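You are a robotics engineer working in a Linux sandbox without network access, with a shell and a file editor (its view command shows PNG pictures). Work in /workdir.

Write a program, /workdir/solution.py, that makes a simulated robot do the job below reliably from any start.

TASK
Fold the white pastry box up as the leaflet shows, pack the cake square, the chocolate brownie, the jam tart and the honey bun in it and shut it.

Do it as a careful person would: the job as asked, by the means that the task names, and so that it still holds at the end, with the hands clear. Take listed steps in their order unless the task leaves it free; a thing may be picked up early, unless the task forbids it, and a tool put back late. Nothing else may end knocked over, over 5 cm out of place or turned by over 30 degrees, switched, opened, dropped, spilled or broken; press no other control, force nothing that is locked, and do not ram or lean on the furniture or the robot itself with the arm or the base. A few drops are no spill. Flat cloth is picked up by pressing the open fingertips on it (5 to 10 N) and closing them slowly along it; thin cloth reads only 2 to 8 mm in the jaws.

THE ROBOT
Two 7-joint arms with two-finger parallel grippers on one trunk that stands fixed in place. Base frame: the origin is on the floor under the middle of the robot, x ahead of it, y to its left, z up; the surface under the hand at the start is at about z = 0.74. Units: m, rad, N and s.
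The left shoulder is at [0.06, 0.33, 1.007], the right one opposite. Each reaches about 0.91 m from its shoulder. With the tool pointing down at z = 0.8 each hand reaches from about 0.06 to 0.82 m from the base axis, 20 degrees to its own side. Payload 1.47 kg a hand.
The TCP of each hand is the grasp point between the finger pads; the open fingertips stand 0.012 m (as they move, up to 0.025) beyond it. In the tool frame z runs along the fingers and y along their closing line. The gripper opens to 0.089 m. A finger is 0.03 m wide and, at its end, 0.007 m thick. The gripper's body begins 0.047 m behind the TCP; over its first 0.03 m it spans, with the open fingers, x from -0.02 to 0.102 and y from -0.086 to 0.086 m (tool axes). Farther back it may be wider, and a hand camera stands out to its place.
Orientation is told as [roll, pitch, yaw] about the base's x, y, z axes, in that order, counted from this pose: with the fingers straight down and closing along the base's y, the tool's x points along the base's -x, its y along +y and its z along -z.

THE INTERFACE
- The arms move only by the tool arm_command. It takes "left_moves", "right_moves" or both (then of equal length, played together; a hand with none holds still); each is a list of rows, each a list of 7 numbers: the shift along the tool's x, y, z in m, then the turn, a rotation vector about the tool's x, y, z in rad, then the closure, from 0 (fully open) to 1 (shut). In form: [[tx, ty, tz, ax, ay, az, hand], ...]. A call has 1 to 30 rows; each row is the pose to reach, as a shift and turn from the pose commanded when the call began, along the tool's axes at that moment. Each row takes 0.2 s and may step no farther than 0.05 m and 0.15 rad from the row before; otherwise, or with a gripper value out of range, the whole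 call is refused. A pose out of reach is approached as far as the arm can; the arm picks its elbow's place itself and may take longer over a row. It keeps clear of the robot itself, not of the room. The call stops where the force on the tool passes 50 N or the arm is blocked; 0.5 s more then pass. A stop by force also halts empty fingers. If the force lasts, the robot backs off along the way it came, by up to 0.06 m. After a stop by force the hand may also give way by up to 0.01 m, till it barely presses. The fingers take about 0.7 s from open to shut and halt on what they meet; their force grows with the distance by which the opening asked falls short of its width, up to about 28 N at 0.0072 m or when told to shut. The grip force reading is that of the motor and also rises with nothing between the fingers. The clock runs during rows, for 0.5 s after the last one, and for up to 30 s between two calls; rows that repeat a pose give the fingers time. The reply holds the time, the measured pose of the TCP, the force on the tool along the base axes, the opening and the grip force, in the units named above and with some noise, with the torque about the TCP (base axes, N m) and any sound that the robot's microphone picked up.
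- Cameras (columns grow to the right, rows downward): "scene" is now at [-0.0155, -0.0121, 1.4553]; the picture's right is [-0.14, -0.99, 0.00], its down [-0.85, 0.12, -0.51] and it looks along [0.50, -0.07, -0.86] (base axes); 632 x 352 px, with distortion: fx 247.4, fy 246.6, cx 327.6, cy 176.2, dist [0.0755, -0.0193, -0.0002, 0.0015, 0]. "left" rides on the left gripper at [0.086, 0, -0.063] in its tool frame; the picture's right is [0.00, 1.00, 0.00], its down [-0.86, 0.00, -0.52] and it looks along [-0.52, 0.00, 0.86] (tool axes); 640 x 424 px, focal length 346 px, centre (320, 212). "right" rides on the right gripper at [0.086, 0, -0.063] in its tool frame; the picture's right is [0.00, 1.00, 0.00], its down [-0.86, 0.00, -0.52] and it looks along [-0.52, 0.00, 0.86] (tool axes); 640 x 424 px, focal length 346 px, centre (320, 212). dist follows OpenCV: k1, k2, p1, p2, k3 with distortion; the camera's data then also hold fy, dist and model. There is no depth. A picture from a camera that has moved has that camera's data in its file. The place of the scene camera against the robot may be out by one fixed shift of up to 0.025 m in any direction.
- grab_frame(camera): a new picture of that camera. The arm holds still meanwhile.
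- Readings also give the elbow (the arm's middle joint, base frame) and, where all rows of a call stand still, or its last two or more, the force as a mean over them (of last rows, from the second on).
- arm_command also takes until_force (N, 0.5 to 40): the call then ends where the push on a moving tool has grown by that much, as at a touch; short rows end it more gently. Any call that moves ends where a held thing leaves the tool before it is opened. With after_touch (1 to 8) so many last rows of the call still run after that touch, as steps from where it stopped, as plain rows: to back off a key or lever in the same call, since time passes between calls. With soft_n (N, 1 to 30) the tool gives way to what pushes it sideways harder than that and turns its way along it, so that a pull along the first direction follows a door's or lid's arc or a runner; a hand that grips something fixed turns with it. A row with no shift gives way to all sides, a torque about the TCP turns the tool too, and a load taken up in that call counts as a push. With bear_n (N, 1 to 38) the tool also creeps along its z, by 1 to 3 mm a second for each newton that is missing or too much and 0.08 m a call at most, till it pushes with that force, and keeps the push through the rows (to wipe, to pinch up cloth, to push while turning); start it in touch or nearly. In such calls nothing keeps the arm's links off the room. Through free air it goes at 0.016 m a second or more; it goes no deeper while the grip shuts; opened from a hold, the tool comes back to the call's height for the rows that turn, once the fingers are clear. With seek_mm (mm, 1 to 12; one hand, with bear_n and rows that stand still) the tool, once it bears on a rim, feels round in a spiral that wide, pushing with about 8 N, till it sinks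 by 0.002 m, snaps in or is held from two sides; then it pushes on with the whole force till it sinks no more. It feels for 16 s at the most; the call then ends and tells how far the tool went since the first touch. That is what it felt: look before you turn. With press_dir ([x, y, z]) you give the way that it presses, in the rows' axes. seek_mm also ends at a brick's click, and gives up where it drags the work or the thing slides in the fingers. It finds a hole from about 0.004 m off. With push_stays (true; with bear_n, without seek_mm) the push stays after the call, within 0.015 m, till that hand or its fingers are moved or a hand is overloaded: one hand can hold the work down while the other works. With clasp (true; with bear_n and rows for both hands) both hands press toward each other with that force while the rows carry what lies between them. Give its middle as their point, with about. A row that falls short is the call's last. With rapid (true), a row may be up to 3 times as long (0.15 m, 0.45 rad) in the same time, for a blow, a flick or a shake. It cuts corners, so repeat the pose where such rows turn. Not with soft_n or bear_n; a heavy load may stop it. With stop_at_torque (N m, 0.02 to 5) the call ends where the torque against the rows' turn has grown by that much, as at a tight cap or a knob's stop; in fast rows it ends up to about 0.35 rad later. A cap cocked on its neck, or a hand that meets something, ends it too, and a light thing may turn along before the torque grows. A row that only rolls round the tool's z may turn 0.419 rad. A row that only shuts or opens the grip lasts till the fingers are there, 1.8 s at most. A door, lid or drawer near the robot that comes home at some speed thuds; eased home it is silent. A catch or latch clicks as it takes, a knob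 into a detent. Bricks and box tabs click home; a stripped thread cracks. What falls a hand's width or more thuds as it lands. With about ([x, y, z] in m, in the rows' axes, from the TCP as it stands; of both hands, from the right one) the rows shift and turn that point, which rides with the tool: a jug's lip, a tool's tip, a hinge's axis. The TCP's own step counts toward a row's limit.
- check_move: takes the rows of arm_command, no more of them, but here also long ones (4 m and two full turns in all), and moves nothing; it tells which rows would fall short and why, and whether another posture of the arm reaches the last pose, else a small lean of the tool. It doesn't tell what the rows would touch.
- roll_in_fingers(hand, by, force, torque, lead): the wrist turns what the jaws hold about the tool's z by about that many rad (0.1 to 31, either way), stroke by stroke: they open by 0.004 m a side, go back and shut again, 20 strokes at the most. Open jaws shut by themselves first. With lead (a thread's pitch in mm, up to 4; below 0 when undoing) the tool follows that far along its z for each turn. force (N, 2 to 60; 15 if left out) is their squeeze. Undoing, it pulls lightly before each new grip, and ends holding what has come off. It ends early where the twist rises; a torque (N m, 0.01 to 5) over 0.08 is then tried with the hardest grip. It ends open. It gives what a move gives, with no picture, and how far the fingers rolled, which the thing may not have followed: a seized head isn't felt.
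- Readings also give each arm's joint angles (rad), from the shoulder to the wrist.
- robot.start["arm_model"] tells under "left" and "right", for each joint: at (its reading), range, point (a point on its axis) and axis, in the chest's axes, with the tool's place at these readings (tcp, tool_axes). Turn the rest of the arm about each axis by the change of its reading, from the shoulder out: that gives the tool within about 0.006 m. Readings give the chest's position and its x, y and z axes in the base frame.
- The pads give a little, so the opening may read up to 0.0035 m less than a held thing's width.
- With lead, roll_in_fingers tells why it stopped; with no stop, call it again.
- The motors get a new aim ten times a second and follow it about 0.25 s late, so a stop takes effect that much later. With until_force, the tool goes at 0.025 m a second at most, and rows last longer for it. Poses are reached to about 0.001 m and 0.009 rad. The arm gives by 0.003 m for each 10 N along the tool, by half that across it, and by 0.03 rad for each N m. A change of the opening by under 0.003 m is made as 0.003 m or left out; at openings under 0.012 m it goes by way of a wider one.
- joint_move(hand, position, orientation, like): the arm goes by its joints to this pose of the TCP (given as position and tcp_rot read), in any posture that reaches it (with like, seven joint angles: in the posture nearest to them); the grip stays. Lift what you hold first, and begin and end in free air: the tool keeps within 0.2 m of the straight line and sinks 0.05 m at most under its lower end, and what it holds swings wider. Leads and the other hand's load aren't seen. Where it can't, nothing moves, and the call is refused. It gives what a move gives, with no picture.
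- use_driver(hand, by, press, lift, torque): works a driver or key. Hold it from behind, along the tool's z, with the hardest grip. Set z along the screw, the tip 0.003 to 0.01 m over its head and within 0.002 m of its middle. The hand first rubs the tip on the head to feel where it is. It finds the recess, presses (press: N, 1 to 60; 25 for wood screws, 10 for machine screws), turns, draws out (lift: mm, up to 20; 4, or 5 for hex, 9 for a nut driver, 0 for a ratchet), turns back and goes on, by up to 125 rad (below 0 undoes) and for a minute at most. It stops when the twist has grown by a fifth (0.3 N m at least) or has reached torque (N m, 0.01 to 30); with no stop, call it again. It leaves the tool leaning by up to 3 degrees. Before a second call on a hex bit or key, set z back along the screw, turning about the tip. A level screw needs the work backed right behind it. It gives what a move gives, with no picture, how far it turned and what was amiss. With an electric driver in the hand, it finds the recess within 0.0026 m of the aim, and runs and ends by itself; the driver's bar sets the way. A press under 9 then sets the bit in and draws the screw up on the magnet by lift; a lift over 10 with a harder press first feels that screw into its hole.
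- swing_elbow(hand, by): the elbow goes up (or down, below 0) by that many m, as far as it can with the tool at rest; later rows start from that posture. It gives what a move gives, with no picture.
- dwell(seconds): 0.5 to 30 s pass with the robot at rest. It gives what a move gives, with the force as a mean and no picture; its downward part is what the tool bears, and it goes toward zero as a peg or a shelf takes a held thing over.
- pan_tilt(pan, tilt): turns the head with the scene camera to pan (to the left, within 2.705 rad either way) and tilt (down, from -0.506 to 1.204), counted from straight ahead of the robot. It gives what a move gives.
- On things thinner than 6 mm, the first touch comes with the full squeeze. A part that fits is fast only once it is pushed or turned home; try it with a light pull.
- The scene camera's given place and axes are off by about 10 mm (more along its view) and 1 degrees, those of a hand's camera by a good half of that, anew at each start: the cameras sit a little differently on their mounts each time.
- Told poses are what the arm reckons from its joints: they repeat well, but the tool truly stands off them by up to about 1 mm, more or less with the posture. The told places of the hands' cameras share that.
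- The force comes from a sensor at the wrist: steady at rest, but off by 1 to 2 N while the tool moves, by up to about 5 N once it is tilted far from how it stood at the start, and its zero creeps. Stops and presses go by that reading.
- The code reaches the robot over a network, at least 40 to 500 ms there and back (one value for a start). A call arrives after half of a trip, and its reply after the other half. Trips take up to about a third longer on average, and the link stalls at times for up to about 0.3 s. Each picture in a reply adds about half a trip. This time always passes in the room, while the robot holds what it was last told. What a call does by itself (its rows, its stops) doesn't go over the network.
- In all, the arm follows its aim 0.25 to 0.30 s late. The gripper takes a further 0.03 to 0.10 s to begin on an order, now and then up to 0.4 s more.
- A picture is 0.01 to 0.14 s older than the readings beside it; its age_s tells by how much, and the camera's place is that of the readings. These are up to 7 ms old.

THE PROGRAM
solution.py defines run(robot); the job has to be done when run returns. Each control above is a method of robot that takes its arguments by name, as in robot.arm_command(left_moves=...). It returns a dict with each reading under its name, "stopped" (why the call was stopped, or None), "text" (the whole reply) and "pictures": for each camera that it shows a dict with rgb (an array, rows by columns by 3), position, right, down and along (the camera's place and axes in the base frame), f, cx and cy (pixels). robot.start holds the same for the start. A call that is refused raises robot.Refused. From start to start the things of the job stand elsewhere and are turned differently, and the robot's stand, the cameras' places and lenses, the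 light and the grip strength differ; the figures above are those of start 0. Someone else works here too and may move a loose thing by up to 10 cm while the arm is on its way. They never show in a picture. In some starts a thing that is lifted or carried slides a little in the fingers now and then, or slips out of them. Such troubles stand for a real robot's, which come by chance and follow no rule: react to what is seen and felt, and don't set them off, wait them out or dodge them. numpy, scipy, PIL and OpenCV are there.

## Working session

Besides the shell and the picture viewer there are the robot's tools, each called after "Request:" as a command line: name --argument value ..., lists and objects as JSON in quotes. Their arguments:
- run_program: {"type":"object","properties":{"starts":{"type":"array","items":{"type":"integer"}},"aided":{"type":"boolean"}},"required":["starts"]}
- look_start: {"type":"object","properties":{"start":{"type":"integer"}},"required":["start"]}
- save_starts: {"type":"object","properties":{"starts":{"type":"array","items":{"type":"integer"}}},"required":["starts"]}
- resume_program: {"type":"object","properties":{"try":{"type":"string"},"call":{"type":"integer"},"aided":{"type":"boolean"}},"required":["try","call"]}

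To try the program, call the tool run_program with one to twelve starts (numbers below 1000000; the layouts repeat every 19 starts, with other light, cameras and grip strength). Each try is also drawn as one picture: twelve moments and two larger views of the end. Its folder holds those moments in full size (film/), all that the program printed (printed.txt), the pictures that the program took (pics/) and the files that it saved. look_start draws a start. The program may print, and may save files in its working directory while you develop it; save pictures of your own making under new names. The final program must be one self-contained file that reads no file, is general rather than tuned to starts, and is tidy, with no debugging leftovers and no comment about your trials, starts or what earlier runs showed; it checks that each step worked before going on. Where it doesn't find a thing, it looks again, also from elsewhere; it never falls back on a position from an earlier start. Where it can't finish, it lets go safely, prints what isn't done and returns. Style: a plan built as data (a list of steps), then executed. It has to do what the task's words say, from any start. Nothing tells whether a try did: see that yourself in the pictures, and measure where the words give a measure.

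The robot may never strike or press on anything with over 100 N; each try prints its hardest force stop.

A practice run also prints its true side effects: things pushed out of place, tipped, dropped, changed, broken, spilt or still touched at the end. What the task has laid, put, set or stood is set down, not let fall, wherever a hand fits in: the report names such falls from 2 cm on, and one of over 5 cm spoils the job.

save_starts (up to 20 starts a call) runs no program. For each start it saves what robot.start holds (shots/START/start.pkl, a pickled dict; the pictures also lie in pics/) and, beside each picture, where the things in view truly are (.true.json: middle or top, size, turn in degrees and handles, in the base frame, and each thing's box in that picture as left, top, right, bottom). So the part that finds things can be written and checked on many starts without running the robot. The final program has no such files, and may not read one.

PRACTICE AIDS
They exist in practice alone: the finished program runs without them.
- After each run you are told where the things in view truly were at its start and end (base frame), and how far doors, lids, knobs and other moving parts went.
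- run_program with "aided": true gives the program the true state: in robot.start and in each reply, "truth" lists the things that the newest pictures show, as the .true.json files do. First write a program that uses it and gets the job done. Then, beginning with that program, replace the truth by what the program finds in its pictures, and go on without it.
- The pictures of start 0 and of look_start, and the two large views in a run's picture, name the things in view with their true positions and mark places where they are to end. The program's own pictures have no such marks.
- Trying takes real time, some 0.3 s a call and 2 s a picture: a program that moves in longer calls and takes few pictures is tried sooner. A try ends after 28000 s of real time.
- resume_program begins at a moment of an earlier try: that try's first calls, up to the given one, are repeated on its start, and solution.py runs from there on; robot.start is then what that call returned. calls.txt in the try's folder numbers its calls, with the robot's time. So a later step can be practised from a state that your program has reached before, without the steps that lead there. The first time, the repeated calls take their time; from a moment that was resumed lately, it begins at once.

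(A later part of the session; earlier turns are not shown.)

```bash
cd /workdir && cat src/b2_things.py; grep -n "^def \|^class \|^    def " src/c_job.py; cat src/d_plan.py
```

```text
# ------------------------------------------------------------- table, leaflet and pastries

def level_grid(xs, ys, z):
    return np.stack([*np.meshgrid(xs, ys, indexing="ij"), np.full((len(xs), len(ys)), float(z))], axis=-1)


def colours_at(view, grid, state):
    """Log brightness, red over green and green over blue at a grid of points; nan where unseen."""
    colours = cv2.remap(view.tones, view.project(grid, state).astype(np.float32), None, cv2.INTER_LINEAR)
    colours[~view.shows(grid, state)] = np.nan
    return colours


WORK_AREA = level_grid(np.arange(200, 700, 5), np.arange(-500, 450, 5), 0)


def wood_tone(view, state, points=WORK_AREA):
    tones = colours_at(view, points, state)
    tones = tones[np.isfinite(tones[..., 0])]
    return np.median(tones[np.abs(tones[:, 1] - np.percentile(tones[:, 1], 85) + 0.04) < 0.08], axis=0)


def wooden(tones):
    """From 0 to 1, how much colours, counted from the wood's own, are like wood rather than card or floor."""
    return np.clip(1.3 + (tones[..., 1] + tones[..., 2] - 0.3 * np.abs(tones[..., 0])) / 0.25, 0, 1)


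def beside_blank(state, points):
    """Which points lie a little outside the flat blank's outline."""
    x, y, _ = np.moveaxis(Frame(state["x"], state["y"], state["yaw"]).local(points), -1, 0)
    return (abs(x) > 137) | (y > 200) | (y < -345) | (abs(x) > 88) & ((y > 142) | (y < -305))


def find_wood_edge(views, state, xs, ys, wood_beyond):
    """The straight edge across x at which the table's wood begins or ends, and how many mm of it are seen."""
    around = level_grid(state["x"] + np.arange(-60, 200, 5), state["y"] + np.arange(-400, 400, 5), 0)
    woods, best = [wood_tone(view, state, around[beside_blank(state, around)][None]) for view in views], (0, None)
    for yaw in np.arange(-12, 12.1, 0.5):
        frame = Frame(0, ys.mean(), yaw)
        grid = frame.at(level_grid(xs, ys - ys.mean(), 0))
        share = np.array([wooden(colours_at(view, grid, state) - wood) for view, wood in zip(views, woods)])
        share[:, ~beside_blank(state, grid)] = np.nan
        step = np.nan_to_num(share[:, 4:] - share[:, :-4]) * (1 if wood_beyond else -1)
        score = np.tanh(step / 0.5).mean(axis=(0, 2)) * np.ptp(ys)
        top = np.flatnonzero((score > 0.8 * score.max()) & (np.abs(np.arange(len(score)) - score.argmax()) < 5))
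        if score.max() > best[0]:
            best = (score.max(), Frame(*frame.at((np.average(xs[2:-2][top], weights=score[top]), 0, 0))[:2], yaw))
    return best[1], best[0]


def turned_shape(profile):
    return np.array([(r * cos(a), r * sin(a), z) for r, z in profile for a in range(0, 360, 10)])


# grips: the openings that hold it without a dent, one for each of its widths;
# period: the turn that leaves its shape as it was, 0 if it is round;
# tones: the least and the greatest brightness, red over green and green over blue, against the table's wood;
# sharpness: the share of its outline that stands out against the wood; nuts: how many show on its top at least.
Pastry = namedtuple("Pastry", "name grips period tones corners sharpness nuts", defaults=(0.8, 0))
BROWNIE = Pastry("chocolate brownie", (44, 38), 180, [(-1.1, -0.2, -0.35), (0.1, 0.04, 0.04)], block(46.5, 40.5, 21.5), 0.45, 5)
BUN = Pastry("honey bun", (47,), 0, [(-0.35, 0.09, 0.15), (0.6, 0.35, 0.8)],
             turned_shape([(23, 1), (25.5, 7), (25, 13), (21, 19), (14, 23)]))
TART = Pastry("jam tart", (45.5,), 0, [(-0.9, 0.0, -0.8), (0.7, 1.4, -0.17)], turned_shape([(21, 0), (24.6, 21)]))
CAKE = Pastry("cake square", (41.5,), 90, [(-0.3, -0.15, 0.15), (0.9, 0.05, 0.45)], block(44.5, 44.5, 24))
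PASTRIES = (BROWNIE, BUN, TART, CAKE)


def nut_spots(tones):
    """Marks the small spots that are brighter and no bluer than what lies round them."""
    ring = np.abs(np.hypot(*np.mgrid[-2:3, -2:3]) - 2) < 0.5
    red, yellow = tones @ np.float32((1, 2 / 3, 1 / 3)), tones @ np.float32((0, 1, 1))
    return ((red > rank_filter(red, 8, footprint=ring) + 0.11) & (yellow > rank_filter(yellow, 8, footprint=ring) - 0.01)
            & (red == cv2.dilate(red, np.ones((3, 3)))))


def find_pastry(view, state, pastry, xs, ys, z=0):
    """The place of a pastry that stands at height z within this grid of 2 mm, or None."""
    tones = (colours_at(view, level_grid(xs, ys, z + 20), state) - wood_tone(view, state)).astype(np.float32)
    smooth = cv2.medianBlur(np.nan_to_num(tones), 5)
    amiss = (smooth - np.clip(smooth, *pastry.tones)) / (0.08, 0.03, 0.04)
    alike = np.exp(-0.5 * (amiss ** 2).sum(axis=-1)) * np.isfinite(tones[..., 0])
    radius = np.hypot(*np.mgrid[-44:45:2, -44:45:2])

    def mean(image, inner, outer):
        ring = (radius >= inner) & (radius < outer)
        return cv2.filter2D(image, -1, ring / ring.sum(), borderType=cv2.BORDER_CONSTANT)

    core = mean(alike, 0, 17)
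    if pastry.nuts:
        nuts = mean(nut_spots(np.nan_to_num(tones)) * alike, 0, 25) * (radius < 25).sum()
        match = core * nuts * (nuts > pastry.nuts)
    else:
        sharp = np.nan_to_num(np.tanh((np.linalg.norm(np.gradient(tones, axis=(0, 1)), axis=(0, 3)) / 0.12) ** 2))
        match = core * (1 - 0.8 * mean(alike, 33, 44)) * mean(sharp, 0, 30)
    if z == 0:
        match *= mean(np.nan_to_num(wooden(tones), nan=0.5), 33, 44) > 0.3
    match = cv2.GaussianBlur(match, (0, 0), 2)
    peaks = np.argwhere((match == cv2.dilate(match, np.ones((15, 15)))) & (core > 0.4) & (match > 0.02))
    for i, j in sorted(peaks, key=lambda peak: -match[tuple(peak)])[:4]:
        place, share = fit_pastry(view, state, pastry, Frame(xs[i], ys[j], 0), z)
        if share > pastry.sharpness and (pastry not in (BUN, CAKE) or looks_round(view, state, place, z) == (pastry is BUN)):
            return place
    return None


def looks_round(view, state, place, z):
    """Tells the bun from the cake square, which is much the same colour."""
    return fit_pastry(view, state, BUN, place, z)[1] > fit_pastry(view, state, CAKE, place, z)[1] + 0.06


def fit_pastry(view, state, pastry, place, z=0, in_sight=0.95):
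    """Lays the pastry's outline on the picture's edges; gives its place and the share of outline found."""
    slopes = np.stack(np.gradient(cv2.GaussianBlur(view.tones, (0, 0), 1.0) * np.float32((1, 3, 3)), axis=(0, 1))[::-1], axis=-1)

    def best_near(shape, frame, spread, pitch):
        corners = frame.at(shape) + z * UP
        pixels = view.project(corners, state)
        hull = cv2.convexHull(pixels.astype(np.float32), returnPoints=False).ravel()
        sides = [(a, b, int(np.linalg.norm(pixels[a] - pixels[b]) / 4) + 1) for a, b in zip(hull, np.roll(hull, -1))]
        points = np.array([corners[a] + (corners[b] - corners[a]) * (k + 0.5) / n for a, b, n in sides for k in range(n)])
        normals = np.array([unit((pixels[b] - pixels[a])[::-1] * (1, -1)) for a, b, n in sides for _ in range(n)])
        seen = view.shows(points, state)
        steps = np.arange(-spread, spread + 0.01, pitch)
        shifts = level_grid(steps, steps, 0).reshape(-1, 3)
        at = view.project(points + shifts[:, None], state).astype(np.float32)
        slope = sum(cv2.remap(slopes[..., k], at, None, cv2.INTER_LINEAR) * normals[:, k:k + 1] for k in (0, 1))
        slope = uniform_filter1d(slope, max(3, len(points) // 12), axis=1, mode="wrap")
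        score = (np.tanh(np.linalg.norm(slope, axis=-1) / 0.08) * seen).sum(axis=1) / max(seen.sum(), in_sight * len(seen))
        return score.max(), Frame(*(frame.origin + shifts[score.argmax()])[:2], frame.yaw)

    def best(shape, frames, spread, pitch):
        return max((best_near(shape, frame, spread, pitch) for frame in frames), key=lambda found: found[0])

    def fit(shape):
        _, rough = best(shape, [Frame(place.x, place.y, yaw) for yaw in range(0, max(pastry.period, 1), 4)], 12, 1.2)
        return best(shape, [Frame(rough.x, rough.y, rough.yaw + by) for by in (range(-3, 4) if pastry.period else [0])], 1.5, 0.3)

    share, found = fit(pastry.corners)
    if pastry is BUN and share < 0.9:
        share_on_back, found_on_back = fit(BUN.corners * (1, 1, -1) + 24 * UP)
        if share_on_back > share + 0.08:
            return found_on_back, share_on_back
    return found, share
4:def slanted(hand, lean=0, out=X, slant=25):
10:def crosswise(lean=0, camera=X):
15:def viewpoint(frame, p, R, distance):
25:class Job:
28:    def __init__(self, robot):
35:    def box(self):
38:    def outlines(self, but=None):
41:    def tray_place(self, x, y):
47:    def view(self, camera):
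51:    def look_down(self, shift=(0, 0), higher=0):
61:    def measure(self, folds=()):
70:    def angles_short_of(self, name):
73:    def fit(self, views, folds):
95:def find_blank(job):
111:def survey(job):
134:def list_pastries(job, wanted=PASTRIES):
154:def way_to(start, goal, t):
161:def folding_place(job):
163:    def room(frame, margin):
167:    def merit(y):
176:def drag_to_edge(job):
180:    def tips(*stops):
210:def hold_down(job, hand, xy, R, force=20):
217:def stand_by(job, hand):
221:def check_pinch(job, hand, what):
226:def raise_near_side(job):
230:    def under(angle, bite, lean=12, gap=80, depth=11):
235:    def pinch(angle, lean, r=22, gap=3, ask=0):
256:def raise_far_side(job):
262:    def outside(angle, r):
265:    def hook(angle, bite, lean=slope, gap=50):
269:    def face(angle, gap=28):
282:def fold_ear(job, end, way, hand):
290:    def push(angle, off=0):
297:    def astride(x, beyond, gap, ask=None):
310:def fold_near_back_ear(job):
316:def fold_far_back_ear(job):
322:def fold_front_ear(job, end):
331:def spoke(angle):
335:def pitch_tray(job, grip, hinge, angles):
346:def crease_front_wall(job):
347:    def grip(gap, ask):
354:def refold_back_ears(job):
361:def crease_back_wall(job):
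362:    def grip(gap, ask):
369:def raise_front_wall(job):
373:    def hook(angle, bite, lean, gap, depth=12):
377:    def pinch(wall, inner, gap=3, ask=0, r=-1):
397:def on_back_ears(box, higher):
401:def brace_sides(job):
405:    def ear_top(end, t):
410:    def on_front_ears(t, higher):
422:def seat_tabs(job):
426:    def rock(lean, y, z=17, ask=0, gap=16):
452:def roll_inner_wall(job):
456:    def outer(wall, r, lean, gap=74):
459:    def inner(angle, lean=0):
486:def wall_grip(box, z, gap=9, ask=0):
490:def lid_x(job, y):
496:def crease_lid(job):
501:    def held(tilt, higher=1):
504:    def lid_axes(tilt, wall):
508:    def fold_wing(end):
524:    def fold_flap():
559:def square_wings(job):
563:    def on_lid(angle, off=0):
566:    def at_wing(end, angle, off=0, higher=0, lean=0):
589:def slide_to_middle(job):
600:def shut_lid(job):
604:    def front(y, z, lean=55):
607:    def under_lid(angle, lean, off=0):
611:    def on_lid(angle, r, lean, gap):
614:    def cradle(off, z, lean):
617:    def lid_at(slope, lean):
621:    def lower(what, most, **moves):
649:def measure_lid(job):
660:def in_tray(job, place):
664:def finger_room(job, pastry, place, opening):
671:def best_grip(job, pastry, opening):
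680:def free_spot(job, pastry, spot, opening):
682:    def place(x, y, yaw):
685:    def merit(other):
694:def over(place, z, gap):
698:def behind_tray(job, pastry, pose):
705:def hover(job, pastry, opening, z):
731:def held_offset(job, pastry):
742:def look_into_tray(job):
753:def take(job, pastry, grip, opening):
764:def carry(job, pastry, grip, goal, gap):
782:def pack(job, pastry, spot):


# ----------------------------------------------------------------------------------- the plan

# folds: for each fold that the step moves, the angle that it should rest at and the least that will do.
# A fold that cameras can't make out has no angle given; the step itself then tells where it is.
# remedy: what is done before the step is tried again.
Step = namedtuple("Step", "name act args folds remedy", defaults=((), None, None))
SIDE, EAR = (73, 45), (92, 80)

PLAN = [
    Step("find the blank and the table's edge", survey),
    Step("find the pastries", list_pastries),
    Step("slide the blank to the table's edge", drag_to_edge),
    Step("raise the near side", raise_near_side, (), {"near side": (74, 62), "far side": (27, 14)}),
    Step("raise the far side", raise_far_side, (), {"far side": (77, 62)}),
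    Step("fold the near back ear in", fold_near_back_ear, (), {"near side": SIDE, "near back ear": EAR}),
    Step("fold the far back ear in", fold_far_back_ear, (), {"far side": SIDE, "far back ear": EAR}),
    Step("fold the far front ear in", fold_front_ear, ("far",), {"far side": SIDE, "far front ear": EAR}),
    Step("fold the near front ear in", fold_front_ear, ("near",), {"near side": SIDE, "near front ear": EAR}),
    Step("crease the front wall", crease_front_wall, (), {"front wall": (18, 10)}),
    Step("raise the front wall", raise_front_wall, (), {"front wall": (46, 33), "wall top": (48, 25)}),
    Step("roll the inner wall over the ears", roll_inner_wall, (),
         {"front wall": (89, 83), "inner wall": (None, 60), "far side": (90, 83), "near side": (90, 83)}),
    Step("raise the back wall", crease_back_wall, (), {"back wall": (30, 20)}, refold_back_ears),
    Step("fold the lid's wings and flap", crease_lid, (), {"far wing": (63, 45), "near wing": (63, 45), "flap": (64, 48)}),
    Step("square the wings", square_wings, (), {"back wall": (24, 12), "far wing": (92, 83), "near wing": (92, 83)}),
    Step("pack the chocolate brownie", pack, (BROWNIE, (-44, -24, 0))),
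    Step("pack the honey bun", pack, (BUN, (-20, 42, 90))),
    Step("pack the jam tart", pack, (TART, (42, 20, 0))),
    Step("pack the cake square", pack, (CAKE, (25, -44, 90))),
    Step("slide the box to the middle", slide_to_middle, (), {}),
    Step("shut the lid", shut_lid, remedy=measure_lid),
]
TRIES = 4


def check_folds(job, folds):
    expected = {name: usual for name, (usual, _) in folds.items() if usual}
    job.state.update(expected)
    job.measure(expected)
    return [name for name, (_, least) in folds.items() if job.state[name] < least]


def carry_out(job, step):
    """Does a step and checks it; after a miss it lets go, looks and tries again."""
    for attempt in range(TRIES):
        trouble = None
        try:
            if attempt and step.remedy:
                step.remedy(job)
            step.act(job, *step.args)
        except (Failed, job.robot.Refused) as error:
            trouble = error
            job.arms.recover()
        if step.folds is not None:
            short = check_folds(job, step.folds)
            trouble = short and (trouble or "not folded far enough: " + ", ".join(short))
        if not trouble:
            return
    raise Failed(trouble)


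def run(robot):
    job = Job(robot)
    for i, step in enumerate(PLAN):
        try:
            carry_out(job, step)
        except (Failed, robot.Refused) as trouble:
            print(f"Could not {step.name}: {trouble}. Not done: " + "; ".join(rest.name for rest in PLAN[i:]))
            return
```

```bash
cd /workdir && sed -n 1,152p src/c_job.py; sed -n 655,830p src/c_job.py
```

```text
# ------------------------------------------------------------------------ what the robot knows

def slanted(hand, lean=0, out=X, slant=25):
    """Fingers down and closing along X, camera on top; the body slants to the hand's own side and leans toward `out`."""
    own = OWN_SIDE[hand] * Y
    return axes(-cos(slant) * (cos(lean) * UP + sin(lean) * out) - sin(slant) * own, -own)


def crosswise(lean=0, camera=X):
    """Fingers down and closing along Y; the body leans toward the front wall's side."""
    return axes(-cos(lean) * UP - sin(lean) * Y, camera)


def viewpoint(frame, p, R, distance):
    """The pose from which a hand's camera looks at p."""
    eye = CAMERA + distance * np.array([-0.5185, 0, 0.855])
    return Pose(frame.at(p - R @ eye), frame.R @ R, OPEN)


LID_ANGLES = [{"back wall": wall, "lid": lid, "flap": 86 if wall + lid > 170 else 64}
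              for wall in range(24, 92, 4) for lid in range(0, 96, 4)]


class Job:
    """The robot, and all that it has seen so far."""

    def __init__(self, robot):
        self.robot, self.arms = robot, Arms(robot)
        self.state = {panel.name: 0.0 for panel in PANELS[1:]}
        self.edge = self.leaflet = None
        self.places = {}

    @property
    def box(self):
        return Frame(self.state["x"], self.state["y"], self.state["yaw"])

    def outlines(self, but=None):
        return [self.places[pastry.name].at(pastry.corners) for pastry in PASTRIES if pastry is not but]

    def tray_place(self, x, y):
        """A place for the tray at x, and as near to y as the pastries on the table allow."""
        lane = abs(x - self.box.x) / 2 + 95
        in_the_way = [outline for outline in self.outlines() if np.abs(outline[:, 0] - (x + self.box.x) / 2).min() < lane]
        return Frame(x, min([y] + [outline[:, 1].min() - 140 for outline in in_the_way]), 0)

    def view(self, camera):
        picture = self.robot.grab_frame(camera=camera)["pictures"][camera]
        return View(camera, picture, [self.arms.pose(hand) for hand in HANDS])

    def look_down(self, shift=(0, 0), higher=0):
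        """Pictures from above: the left hand's of the tray, the right hand's of its back and the lid."""
        over = Frame(max(self.box.x + shift[0], 330), self.box.y + shift[1], 0)
        lid_top = max(0, 212 * sin(self.state["back wall"]))
        self.arms.travel(left=viewpoint(over, (0, 70, 0), slanted("left"), 300 + higher),
                         right=viewpoint(over, (10, -140, 0), slanted("right"), 300 + higher + min(lid_top, 110)))
        for hand in HANDS:
            self.arms.unwind(hand)
        return [self.view(hand) for hand in HANDS]

    def measure(self, folds=()):
        """Finds the box and all its folds anew; those named may have fallen far short of their angles."""
        for shift, higher in (((0, 0), 0), ((30, 30), 50), ((-20, -30), 90)):
            with suppress(Failed, self.robot.Refused):
                if self.fit(self.look_down(shift, higher), folds):
                    return
            self.arms.recover()
        raise Failed("the box is not to be made out")

    def angles_short_of(self, name):
        return [{name: angle} for angle in np.arange(-4, self.state[name] + 22, 4.0)]

    def fit(self, views, folds):
        leeway = {panel.name: 8 if panel.name in folds else 3 for panel in PANELS[1:]}
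        leeway.update(x=6, y=6, yaw=3)
        best = (0, None)
        for spread, yaw_spread, pitch in ((16, 4, 4), (126, 27, 9)):
            state = search_place(views[0], self.state, (spread, spread), yaw_spread, pitch)
            state = refine(views, state, {name: leeway[name] for name in ("x", "y", "yaw")}, (8, 4))
            for _ in range(2 if folds else 1):
                for choices in [LID_ANGLES] if "lid" in folds else [self.angles_short_of(name) for name in folds]:
                    state = search_folds(views, state, choices)
                state = refine(views, state, leeway)
            found, expected = support(views, state)
            best = max(best, (found / max(expected, 100), state), key=lambda b: b[0])
            if best[0] > 0.7:
                break
        if best[0] > 0.5:
            self.state = best[1]
        return best[0] > 0.5


# ------------------------------------------------------------------------------ getting ready

def find_blank(job):
    """Finds the blank roughly, with the head's camera."""
    job.state.update(x=420.0, y=-150.0, yaw=0.0)
    for attempt in range(3):
        view = job.view("scene")
        state = search_place(view, job.state, (190, 260), 45, 10)
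        state = refine([view], state, {"x": 20, "y": 20, "yaw": 5, ("scene", "along"): 25}, (4, 3, 2))
        found, expected = support([view], state)
        if found > 0.5 * max(expected, 200):
            job.state = state
            return
        job.arms.travel(left=Pose((400, 300, 330), upright(0), OPEN), right=Pose((330, -480, 400), upright(0), OPEN))
        job.robot.pan_tilt(pan=-0.35 * attempt, tilt=1.0)
    raise Failed("no blank is in sight")


def survey(job):
    """Looks at the blank from three sides, which tells how the hands' cameras sit, and at the table round it."""
    find_blank(job)
    over, views = Frame(np.clip(job.box.x - 30, 340, 440), job.box.y, 0), []
    for yaw in (270, 180, 90):
        job.arms.travel(**{hand: viewpoint(over, (0, y, 0), slanted(hand) if yaw == 90 else upright(OWN_SIDE[hand] * yaw), 330)
                           for hand, y in (("left", 60), ("right", -170))})
        views += [job.view(hand) for hand in HANDS]
    leeway = {(hand, part): 0.7 if i < 3 else 6 for hand in HANDS for i, part in enumerate(MOUNT)}
    state = search_place(views[-2], job.state, (126, 126), 18, 9)
    state = refine(views, state, {"x": 10, "y": 10, "yaw": 3, **leeway}, (18, 14, 10, 7, 5, 3, 3, 2))
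    if min(found / max(expected, 50) for found, expected in (support([view], state) for view in views)) < 0.55:
        raise Failed("the pictures of the blank do not agree")
    job.state, box = state, Frame(state["x"], state["y"], 0)
    job.arms.travel(left=viewpoint(over, (20, 300, 0), slanted("left"), 400))
    job.edge, seen = find_wood_edge(views + [job.view("left")], state, np.arange(170, box.x - 60),
                                    box.y + np.arange(-420, 440, 8), True)
    if seen < 25:
        raise Failed("the table's front edge is not in sight")
    leaflet, seen = find_wood_edge(views[4:], state, box.x + np.arange(110, 330), box.y + np.arange(-200, 100, 8), False)
    job.leaflet = leaflet if seen > 60 else Frame(job.edge.x + 300, box.y, 0)


def list_pastries(job, wanted=PASTRIES):
    """Looks over the table beside the box until these pastries are found."""
    missing = list(wanted)
    for x, y, distance in ((170, 300, 400), (120, 420, 400), (300, 380, 400), (280, 200, 400), (120, 180, 340), (150, 20, 400),
                           (240, 280, 320), (100, 330, 320)):
        job.arms.travel(left=viewpoint(ROOM, (job.edge.x + x, job.box.y + y, 0), slanted("left"), distance))
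        view = job.view("left")
        for pastry in list(missing):
            place = find_pastry(view, job.state, pastry, np.arange(job.edge.x + 10, 720, 2), np.arange(-450, 480, 2))
            if place:
                job.places[pastry.name] = place
                missing.remove(pastry)
        if not missing:
            return
    raise Failed("not in sight: " + ", ".join(pastry.name for pastry in missing))


OVERHANG = 15

GRIP_HEIGHT = 8
LIGHT_GRIP = 0.7
WALLS = [block(172, 3) + s * 81.5 * X for s in (-1, 1)] + [block(10, 166) + 82.5 * Y, block(6, 166) - 84.5 * Y]


def in_tray(job, place):
    return np.abs(job.box.local(place.origin)).max() < 70


def finger_room(job, pastry, place, opening):
    """The least room that a pastry and the open fingers have at this place and heading."""
    own, tips, knuckles = (place.at(shape) for shape in (pastry.corners, block(opening + 22, 30), block(opening + 46, 30)))
    return min([apart(shape, other) for shape in (own, tips) for other in job.outlines(but=pastry)]
               + [apart(shape, job.box.at(wall)) for shape in (own, knuckles) for wall in WALLS])


def best_grip(job, pastry, opening):
    """The heading with room for the fingers; far out, the hand's broad side keeps off the leaflets."""
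    place = job.places[pastry.name]
    least = np.degrees(np.arctan2(place.y - 330, place.x - 60)) + 8
    step, liked = 90 if pastry.period else 15, np.interp(place.x, (450, 550), (70, 20))
    grips = [Frame(place.x, place.y, yaw) for yaw in np.arange(least + (place.yaw - least) % step, 125, step)]
    return max(grips, key=lambda grip: min(finger_room(job, pastry, grip, opening), 6) - 0.03 * abs(grip.yaw - liked))


def free_spot(job, pastry, spot, opening):
    """The planned spot (X, Y, heading) or, if something lies there, the free one next to it."""
    def place(x, y, yaw):
        return Frame(*job.box.at((x, y, 0))[:2], job.box.yaw + yaw)

    def merit(other):
        return min(finger_room(job, pastry, place(*other), opening), 2) - 0.02 * np.linalg.norm(np.subtract(other, spot))

    if merit(spot) > -1:
        return place(*spot)
    steps = range(-55, 56, 5)
    return place(*max(((x, y, yaw) for x in steps for y in steps for yaw in (-45, 0, 45, 90)), key=merit))


def over(place, z, gap):
    return ROOM.tip((place.x, place.y, z), upright(place.yaw), gap)


def behind_tray(job, pastry, pose):
    """Whether the tray hides a pastry from the camera of a hand at this pose."""
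    eye, corners = pose.p + pose.R @ CAMERA, job.places[pastry.name].at(pastry.corners)
    at_rim = corners + (eye - corners) * (52 - corners[:, 2:]) / (eye[2] - corners[:, 2:])
    return (np.abs(job.box.local(at_rim)[:, :2]) < (86, 91)).all(axis=1).mean() > 0.1


def hover(job, pastry, opening, z):
    """Looks at a pastry from above its grip and tells whether it lies where it was last seen."""
    known, span = job.places[pastry.name], np.arange(-130, 131, 2)
    pose = over(best_grip(job, pastry, opening), z, opening)
    if behind_tray(job, pastry, pose):
        list_pastries(job, [pastry])
        job.arms.travel(left=over(best_grip(job, pastry, opening), 90, opening))
        return np.linalg.norm(job.places[pastry.name].origin - known.origin) < 10
    job.arms.travel(left=pose, right=job.box.tip((-20, -300, 260), slanted("right")))
    xs = known.x + span
    view = job.view("left")
    place = find_pastry(view, job.state, pastry, xs[xs > job.edge.x], known.y + span)
    if not place:
        outline, share = fit_pastry(view, job.state, pastry, known)
        place = outline if share > 0.7 else None
    if place and np.linalg.norm(place.origin - known.origin) < 10:
        job.places[pastry.name] = place
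        return True
    job.arms.ease_off("left", 100 - z)
    if place:
        job.places[pastry.name] = place
    else:
        list_pastries(job, [pastry])
    return False


def held_offset(job, pastry):
    """Where the pastry sits in the left hand, against the point between the fingertips."""
    tip = job.arms.pose("left").tip
    place, share = fit_pastry(job.view("left"), job.state, pastry, Frame(*tip[:2], 0), tip[2] - GRIP_HEIGHT, 0.3)
    if share > 0.65:
        return (place.origin - tip) * (1, 1, 0)
    if job.arms.grip("left") > LIGHT_GRIP:
        return np.zeros(3)
    raise Failed("the " + pastry.name + " is not in the hand")


def look_into_tray(job):
    """Tells the names of the pastries that lie in the tray, and notes their places."""
    job.arms.travel(left=viewpoint(job.box, (0, 25, 0), slanted("left"), 330))
    view, span = job.view("left"), np.arange(-100, 101, 2)
    job.fit([view], ())
    found = {pastry.name: find_pastry(view, job.state, pastry, job.box.x + span, job.box.y + span, CARD) for pastry in PASTRIES}
    found = {name: place for name, place in found.items() if place and in_tray(job, place)}
    job.places.update(found)
    return set(found)


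def take(job, pastry, grip, opening):
    """Closes lightly on a pastry and tells the opening; the narrower grip needs both sight and touch to call for it."""
    quarter_turns = round((grip.yaw - job.places[pastry.name].yaw) / 90)
    job.arms.move(left=[over(grip, GRIP_HEIGHT, opening)] + [over(grip, GRIP_HEIGHT, opening - 6)] * 2)
    for gap in pastry.grips[:1 + quarter_turns % 2]:
        job.arms.move(left=[over(grip, GRIP_HEIGHT, gap)] * 4)
        if job.arms.grip("left") > LIGHT_GRIP:
            break
    return gap


def carry(job, pastry, grip, goal, gap):
    """Takes a pastry low over the table, rising only to pass the tray's wall, and sets it down."""
    arms, way = job.arms, []
    for t in np.linspace(0, 1, 9):
        place = Frame(*(grip.origin + t * (goal.origin - grip.origin))[:2], grip.yaw + t * (goal.yaw - grip.yaw))
        way.append(over(place, np.interp(apart(place.origin[None], job.box.at(block(176, 166))), (70, 120), (72, 40)), gap))
    arms.move(left=way[0], on_slip=lambda: held_offset(job, pastry))
    held_offset(job, pastry)
    arms.move(step=45, left=way[1:], on_slip=lambda: held_offset(job, pastry))
    off = held_offset(job, pastry)
    if np.linalg.norm(off) > 5:
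        goal = Frame(*(goal.origin - off)[:2], goal.yaw)
    down = over(goal, GRIP_HEIGHT + CARD + 1.5, gap)
    arms.move(left=[over(goal, 60, gap), down, down])
    arms.move(left=[down.opened(gap + 10)] * 3 + [down.opened(gap + 10).raised(85)])
    job.places[pastry.name] = goal


def pack(job, pastry, spot):
    """Takes a pastry with a light grip and sets it down on its spot in the tray."""
    opening = pastry.grips[0] + 16
    for _ in range(5):
        if in_tray(job, job.places[pastry.name]):
            if pastry.name in look_into_tray(job):
                return
            list_pastries(job, [pastry])
        elif hover(job, pastry, opening, 90) and hover(job, pastry, opening, 38):
            grip = best_grip(job, pastry, opening)
            gap = take(job, pastry, grip, opening)
            carry(job, pastry, grip, free_spot(job, pastry, spot, gap + 10), gap)
    raise Failed("the " + pastry.name + " is not seen in the tray")
```

```bash
cd /workdir && sed -n 180,228p runs/085_start131/calls.txt | cut -c1-200; ls runs/085_start131/pics | grep png | tr '\n' ' '; cat sheet.py; cat src/a_core.py
```

```text
180 451.9 s arm_command
181 452.3 s grab_frame
182 452.8 s grab_frame
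183 457.0 s arm_command
184 459.1 s arm_command
185 461.0 s arm_command
186 462.7 s arm_command
187 466.9 s arm_command
188 470.6 s arm_command
189 472.5 s arm_command
190 476.7 s arm_command
191 479.4 s arm_command
192 481.3 s arm_command
193 484.3 s arm_command
194 488.2 s arm_command
195 488.5 s grab_frame
196 489.0 s grab_frame
197 493.5 s arm_command
198 493.8 s grab_frame
199 496.3 s arm_command
200 496.6 s grab_frame
201 499.2 s arm_command
202 500.9 s arm_command
203 502.8 s arm_command
204 503.8 s arm_command
205 504.1 s grab_frame
206 508.2 s arm_command
207 508.5 s grab_frame
208 512.5 s arm_command
209 515.0 s arm_command
210 515.3 s grab_frame
211 517.3 s arm_command
212 519.2 s arm_command
213 519.5 s grab_frame
214 522.5 s arm_command
215 522.8 s grab_frame
216 525.1 s arm_command
217 525.4 s grab_frame
218 528.0 s arm_command
219 529.7 s arm_command
220 531.6 s arm_command
221 532.8 s arm_command
222 533.1 s grab_frame
223 537.5 s arm_command
224 537.9 s grab_frame
225 540.6 s arm_command
226 543.0 s arm_command
227 546.4 s arm_command
228 546.8 s grab_frame
000_left.png 000_right.png 000_scene.png 001_scene.png 005_left.png 006_right.png 009_left.png 010_right.png 012_left.png 013_right.png 016_left.png 019_left.png 022_left.png 023_right.png 030_left.png 031_right.png 039_left.png 040_right.png 060_left.png 061_right.png 072_left.png 074_right.png 086_left.png 087_right.png 101_left.png 102_right.png 115_left.png 117_right.png 130_left.png 131_right.png 139_left.png 140_right.png 155_left.png 156_right.png 186_left.png 187_right.png 196_left.png 197_right.png 220_left.png 221_right.png 235_left.png 236_right.png 238_left.png 240_left.png 246_left.png 248_left.png 251_left.png 254_left.png 256_left.png 258_left.png 264_left.png 266_left.png 270_left.png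 272_left.png 274_left.png 279_left.png 281_left.png 284_left.png 287_left.png 289_left.png 291_left.png 293_left.png 295_left.png 298_left.png 300_left.png 302_left.png 304_left.png 307_left.png 309_left.png 311_left.png 313_left.png 315_left.png 318_left.png 320_left.png 322_left.png 324_left.png 327_left.png 329_left.png 331_left.png 333_left.png 335_left.png 337_left.png 340_left.png 342_left.png import sys,glob,cv2,numpy as np
d=glob.glob(f'/workdir/runs/{sys.argv[1]}*')[0]; L=[]
for n in sys.argv[2:]:
    im=cv2.imread(glob.glob(f'{d}/pics/{n}*.png')[0]); im=cv2.resize(im,(560,371)); cv2.putText(im,n,(5,20),0,0.7,(0,255,255),2); L.append(im)
while len(L)%2 and len(L)>1: L.append(L[0]*0)
cv2.imwrite('v/a.png',np.vstack([np.hstack(L[i:i+2]) for i in range(0,len(L),2)]))
"""Folds the pastry box, packs the four pastries into it and shuts it.

Lengths are in mm, with z counted from the table top; angles are in degrees. In the box's own
frame X points away from the robot and Y from the lid toward the front wall.
"""
import re
from collections import namedtuple
from contextlib import suppress

import cv2
import numpy as np
from scipy.ndimage import rank_filter, uniform_filter1d
from scipy.spatial.transform import Rotation

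X, Y, UP = np.eye(3)
TABLE = 740.0 * UP
HANDS = ("left", "right")
OWN_SIDE = {"left": 1, "right": -1}
OPEN = 88.9
LEAST_PINCH = 1.2
CAMERA = np.array([86.0, 0, -63])
DOWN = np.diag([-1.0, 1.0, -1.0])
EASY_POSTURE = {"left": [0.4, 0.0, 0.4, 2.2, 0.4, 0.7, -1.1], "right": [0.5, -0.6, -0.6, 2.4, -0.1, 1.2, -1.5]}


class Failed(Exception):
    """A step did not have its effect."""


# ---------------------------------------------------------------------------------- geometry

def sin(deg):
    return np.sin(np.radians(deg))


def cos(deg):
    return np.cos(np.radians(deg))


def unit(v):
    return v / np.linalg.norm(v, axis=-1, keepdims=True)


def turn(axis, deg):
    return cv2.Rodrigues(np.radians(deg) * np.asarray(axis, float))[0]


def turn_between(a, b):
    return Rotation.from_matrix(a.T @ b).as_rotvec()


def axes(along, camera):
    """The tool's axes, from the way its fingers point and the side that its camera is on."""
    z = unit(along)
    x = unit(camera - (camera @ z) * z)
    return np.column_stack([x, np.cross(z, x), z])


def upright(yaw):
    return turn(UP, yaw) @ DOWN


COMPASS = np.array([(cos(a), sin(a), 0) for a in range(0, 360, 10)]).T


def apart(a, b):
    """How far two convex point sets are apart, seen from above; below 0 if they overlap."""
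    return ((a @ COMPASS).min(axis=0) - (b @ COMPASS).max(axis=0)).max()


def block(width, depth, height=0):
    """The corners of a block that is `width` along y and `depth` along x."""
    return np.array([(x * depth / 2, y * width / 2, z) for x in (-1, 1) for y in (-1, 1) for z in (0, height)])


def tip_reach(gap):
    """How far the fingertips stand beyond the TCP at this opening."""
    return np.sqrt(55.0 ** 2 - (35.5 - (OPEN - gap) / 2) ** 2) - 29.8


class Pose:
    """The TCP's place, the tool's axes and the opening asked of the jaws."""

    def __init__(self, p, R, gap):
        self.p, self.R, self.gap = np.array(p, float), R, gap

    @property
    def tip(self):
        return self.p + tip_reach(self.gap) * self.R[:, 2]

    def opened(self, gap):
        return Pose(self.p, self.R, gap)

    def shifted(self, by):
        return Pose(self.p + by, self.R, self.gap)

    def raised(self, by):
        return self.shifted(by * UP)

    def toward(self, other, t):
        R = self.R @ Rotation.from_rotvec(t * turn_between(self.R, other.R)).as_matrix()
        return Pose(self.p + t * (other.p - self.p), R, self.gap + t * (other.gap - self.gap))


class Frame:
    """A place and a heading on the table."""

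    def __init__(self, x, y, yaw):
        self.x, self.y, self.yaw = x, y, yaw
        self.origin, self.R = np.array([x, y, 0.0]), turn(UP, yaw)

    def at(self, p):
        return self.origin + np.asarray(p, float) @ self.R.T

    def local(self, p):
        return (p - self.origin) @ self.R

    def tip(self, p, R, gap=0, ask=None, pad=None, low=False):
        """The pose that brings the fingertips to p when they stand `gap` apart.

        With `pad` it is the tip of the finger on that side, with `low` the tips' lower corner.
        """
        point = np.array([0, 0, tip_reach(gap)])
        if pad is not None:
            point[1] = np.sign(R[:, 1] @ pad) * gap / 2
        if low:
            point[0] = -15 * np.clip(10 * R[2, 0], -1, 1)
        return Pose(self.at(p - R @ point), self.R @ R, gap if ask is None else ask)

    def swung(self, pose, pivot, axis, deg):
        R, centre = turn(self.R @ axis, deg), self.at(pivot)
        return Pose(centre + R @ (pose.p - centre), R @ pose.R, pose.gap)


ROOM = Frame(0, 0, 0)


# -------------------------------------------------------------------------------------- arms

class Arms:
    """Moves the hands through lists of poses and keeps the newest readings."""

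    def __init__(self, robot):
        self.robot, self.reply = robot, robot.start
        self.aim = {hand: self.pose(hand) for hand in HANDS}
        self.clicks = 0

    def pose(self, hand):
        R = Rotation.from_euler("xyz", self.reply[hand + "_tcp_rot"]).as_matrix() @ DOWN
        return Pose(1000 * np.array(self.reply[hand + "_position"]) - TABLE, R, self.gap(hand))

    def gap(self, hand):
        return 1000 * self.reply[hand + "_finger_gap"]

    def grip(self, hand):
        return self.reply[hand + "_gripper_force"]

    def load(self, hand):
        """The upward force on a hand."""
        return self.reply[hand + "_contact_force"][2]

    def take_up(self, hand):
        """Counts the next rows from where the hand truly is."""
        pose = self.pose(hand)
        self.aim[hand] = Pose(pose.p, pose.R, self.aim[hand].gap)

    def rows(self, paths, step, twist):
        """Cuts the paths, which run in step with each other, into rows of a legal length."""
        rows = {hand: [] for hand in paths}
        at = self.aim
        for i in range(max(map(len, paths.values()))):
            to = {hand: path[min(i, len(path) - 1)] for hand, path in paths.items()}
            size = max(max(np.linalg.norm(to[hand].p - at[hand].p) / step,
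                           np.linalg.norm(turn_between(at[hand].R, to[hand].R)) / twist) for hand in paths)
            count = max(1, int(np.ceil(size - 1e-6)))
            for hand in paths:
                rows[hand] += [at[hand].toward(to[hand], (k + 1) / count) for k in range(count)]
            at = to
        return rows

    def move(self, step=35, twist=0.12, options=None, on_slip=None, **paths):
        """Goes through the poses. A call also ends where a grip slackens; `on_slip` may then object to going on."""
        rows = self.rows({h: p if isinstance(p, list) else [p] for h, p in paths.items()}, step, twist)
        while any(rows.values()):
            batch = {hand: poses[:30] for hand, poses in rows.items()}
            pinching = [hand for hand in HANDS if self.aim[hand].gap == 0 and self.gap(hand) > LEAST_PINCH and self.grip(hand) > 8]
            done = self.send(batch, options or {})
            for hand in pinching:
                if self.gap(hand) < LEAST_PINCH and not any(pose.gap for pose in batch.get(hand, [])[:done + 1]):
                    raise Failed("the card slipped out of the fingers")
            if self.reply["stopped"] and "held thing left" not in self.reply["text"]:
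                raise Failed("the arm was stopped: " + str(self.reply["stopped"]))
            if "out of reach" in self.reply["text"]:
                raise Failed("a pose was out of reach")
            rows = {hand: poses[done:] for hand, poses in rows.items()}
            if self.reply["stopped"]:
                rows = self.rows(rows, step, twist)
                if on_slip:
                    on_slip()

    def send(self, batch, options):
        """Plays one call's rows and tells how many of them are done."""
        moves = {}
        for hand, poses in batch.items():
            aim = self.aim[hand]
            moves[hand + "_moves"] = [[*map(float, aim.R.T @ (q.p - aim.p) / 1000),
                                       *map(float, turn_between(aim.R, q.R)),
                                       float(np.clip(1 - q.gap / OPEN, 0, 1))] for q in poses]
        self.reply = self.robot.arm_command(**moves, **options)
        self.clicks += self.reply["text"].count("click")
        stop = re.search(r"stopped in row (\d+)", self.reply["text"])
        for hand, poses in batch.items():
            done = int(stop.group(1)) - 1 if stop else len(poses)
            self.aim[hand] = poses[min(done, len(poses) - 1)]
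            if self.reply["stopped"] or options or "out of reach" in self.reply["text"]:
                self.take_up(hand)
        return done

    def travel(self, **goals):
        """Goes through free air, turning each wrist the way that its range allows, and sheds what offset a push has left."""
        ways = {hand: self.wrist_way(hand, goal) for hand, goal in goals.items()}
        if max(map(len, ways.values())) > 1:
            ways = {hand: way if len(way) > 1 else [self.aim[hand].toward(way[0], t) for t in (1 / 3, 2 / 3, 1)]
                    for hand, way in ways.items()}
        self.move(step=45, twist=0.145, **ways)
        for hand in goals:
            if np.linalg.norm(self.pose(hand).p - self.aim[hand].p) > 2:
                self.take_up(hand)

    def wrist_way(self, hand, goal):
        def wrist(R):
            yaw = np.degrees(np.arctan2(-R[1, 0] - R[0, 1], R[1, 1] - R[0, 0]))
            return (OWN_SIDE[hand] * yaw + 45) % 360 - 45

        aim = self.aim[hand]
        first, last = wrist(aim.R), wrist(goal.R)
        first += 360 * round((np.degrees(self.reply[hand + "_joint angles"][6]) + 180 - first) / 360)
        if abs(last - first) < 120:
            return [goal]
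        return [Pose(aim.p + t * (goal.p - aim.p), upright(OWN_SIDE[hand] * (first + t * (last - first))),
                     aim.gap + t * (goal.gap - aim.gap)) for t in (1 / 3, 2 / 3)] + [goal]

    def unwind(self, hand):
        """Brings an arm whose shoulder or wrist has wound up back to its easy posture; the tool ends where it is."""
        wound = np.abs(np.subtract(self.reply[hand + "_joint angles"], EASY_POSTURE[hand]))
        if wound[0] > 0.7 or wound[4] > 1.0:
            with suppress(self.robot.Refused):
                self.reply = self.robot.joint_move(hand=hand, position=list(self.reply[hand + "_position"]),
                                                   orientation=list(self.reply[hand + "_tcp_rot"]), like=EASY_POSTURE[hand])
                self.take_up(hand)

    def bear(self, hand, force, rows=5, stays=True):
        """Presses straight down; with `stays` the push lasts while the other hand works."""
        aim = self.aim[hand]
        options = {"bear_n": force, "press_dir": [float(v) for v in aim.R.T @ -UP], "push_stays": stays}
        self.move(options=options, **{hand: [aim] * rows})

    def ease_off(self, hand, by=100):
        self.move(**{hand: self.aim[hand].raised(by)})
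        self.take_up(hand)

    def let_go(self, hand):
        """Opens a hand a little and draws it back and up, clear of the box."""
        now = self.pose(hand)
        if now.tip[2] < 150 or self.grip(hand) > 5 and now.gap > 1:
            loose = now.opened(min(now.gap + 22, OPEN) if now.gap > 1 else 0)
            back = loose.shifted(25 * unit(UP - now.R[:, 2]))
            with suppress(Failed, self.robot.Refused):
                self.move(**{hand: [loose] * 3 + [back, back.raised(max(60, 150 - back.tip[2]))]})
            self.take_up(hand)

    def recover(self):
        """After a mishap, gets both hands clear and both arms into a posture from which they can go on."""
        for hand in HANDS:
            self.let_go(hand)
        for hand in HANDS:
            self.unwind(hand)
```

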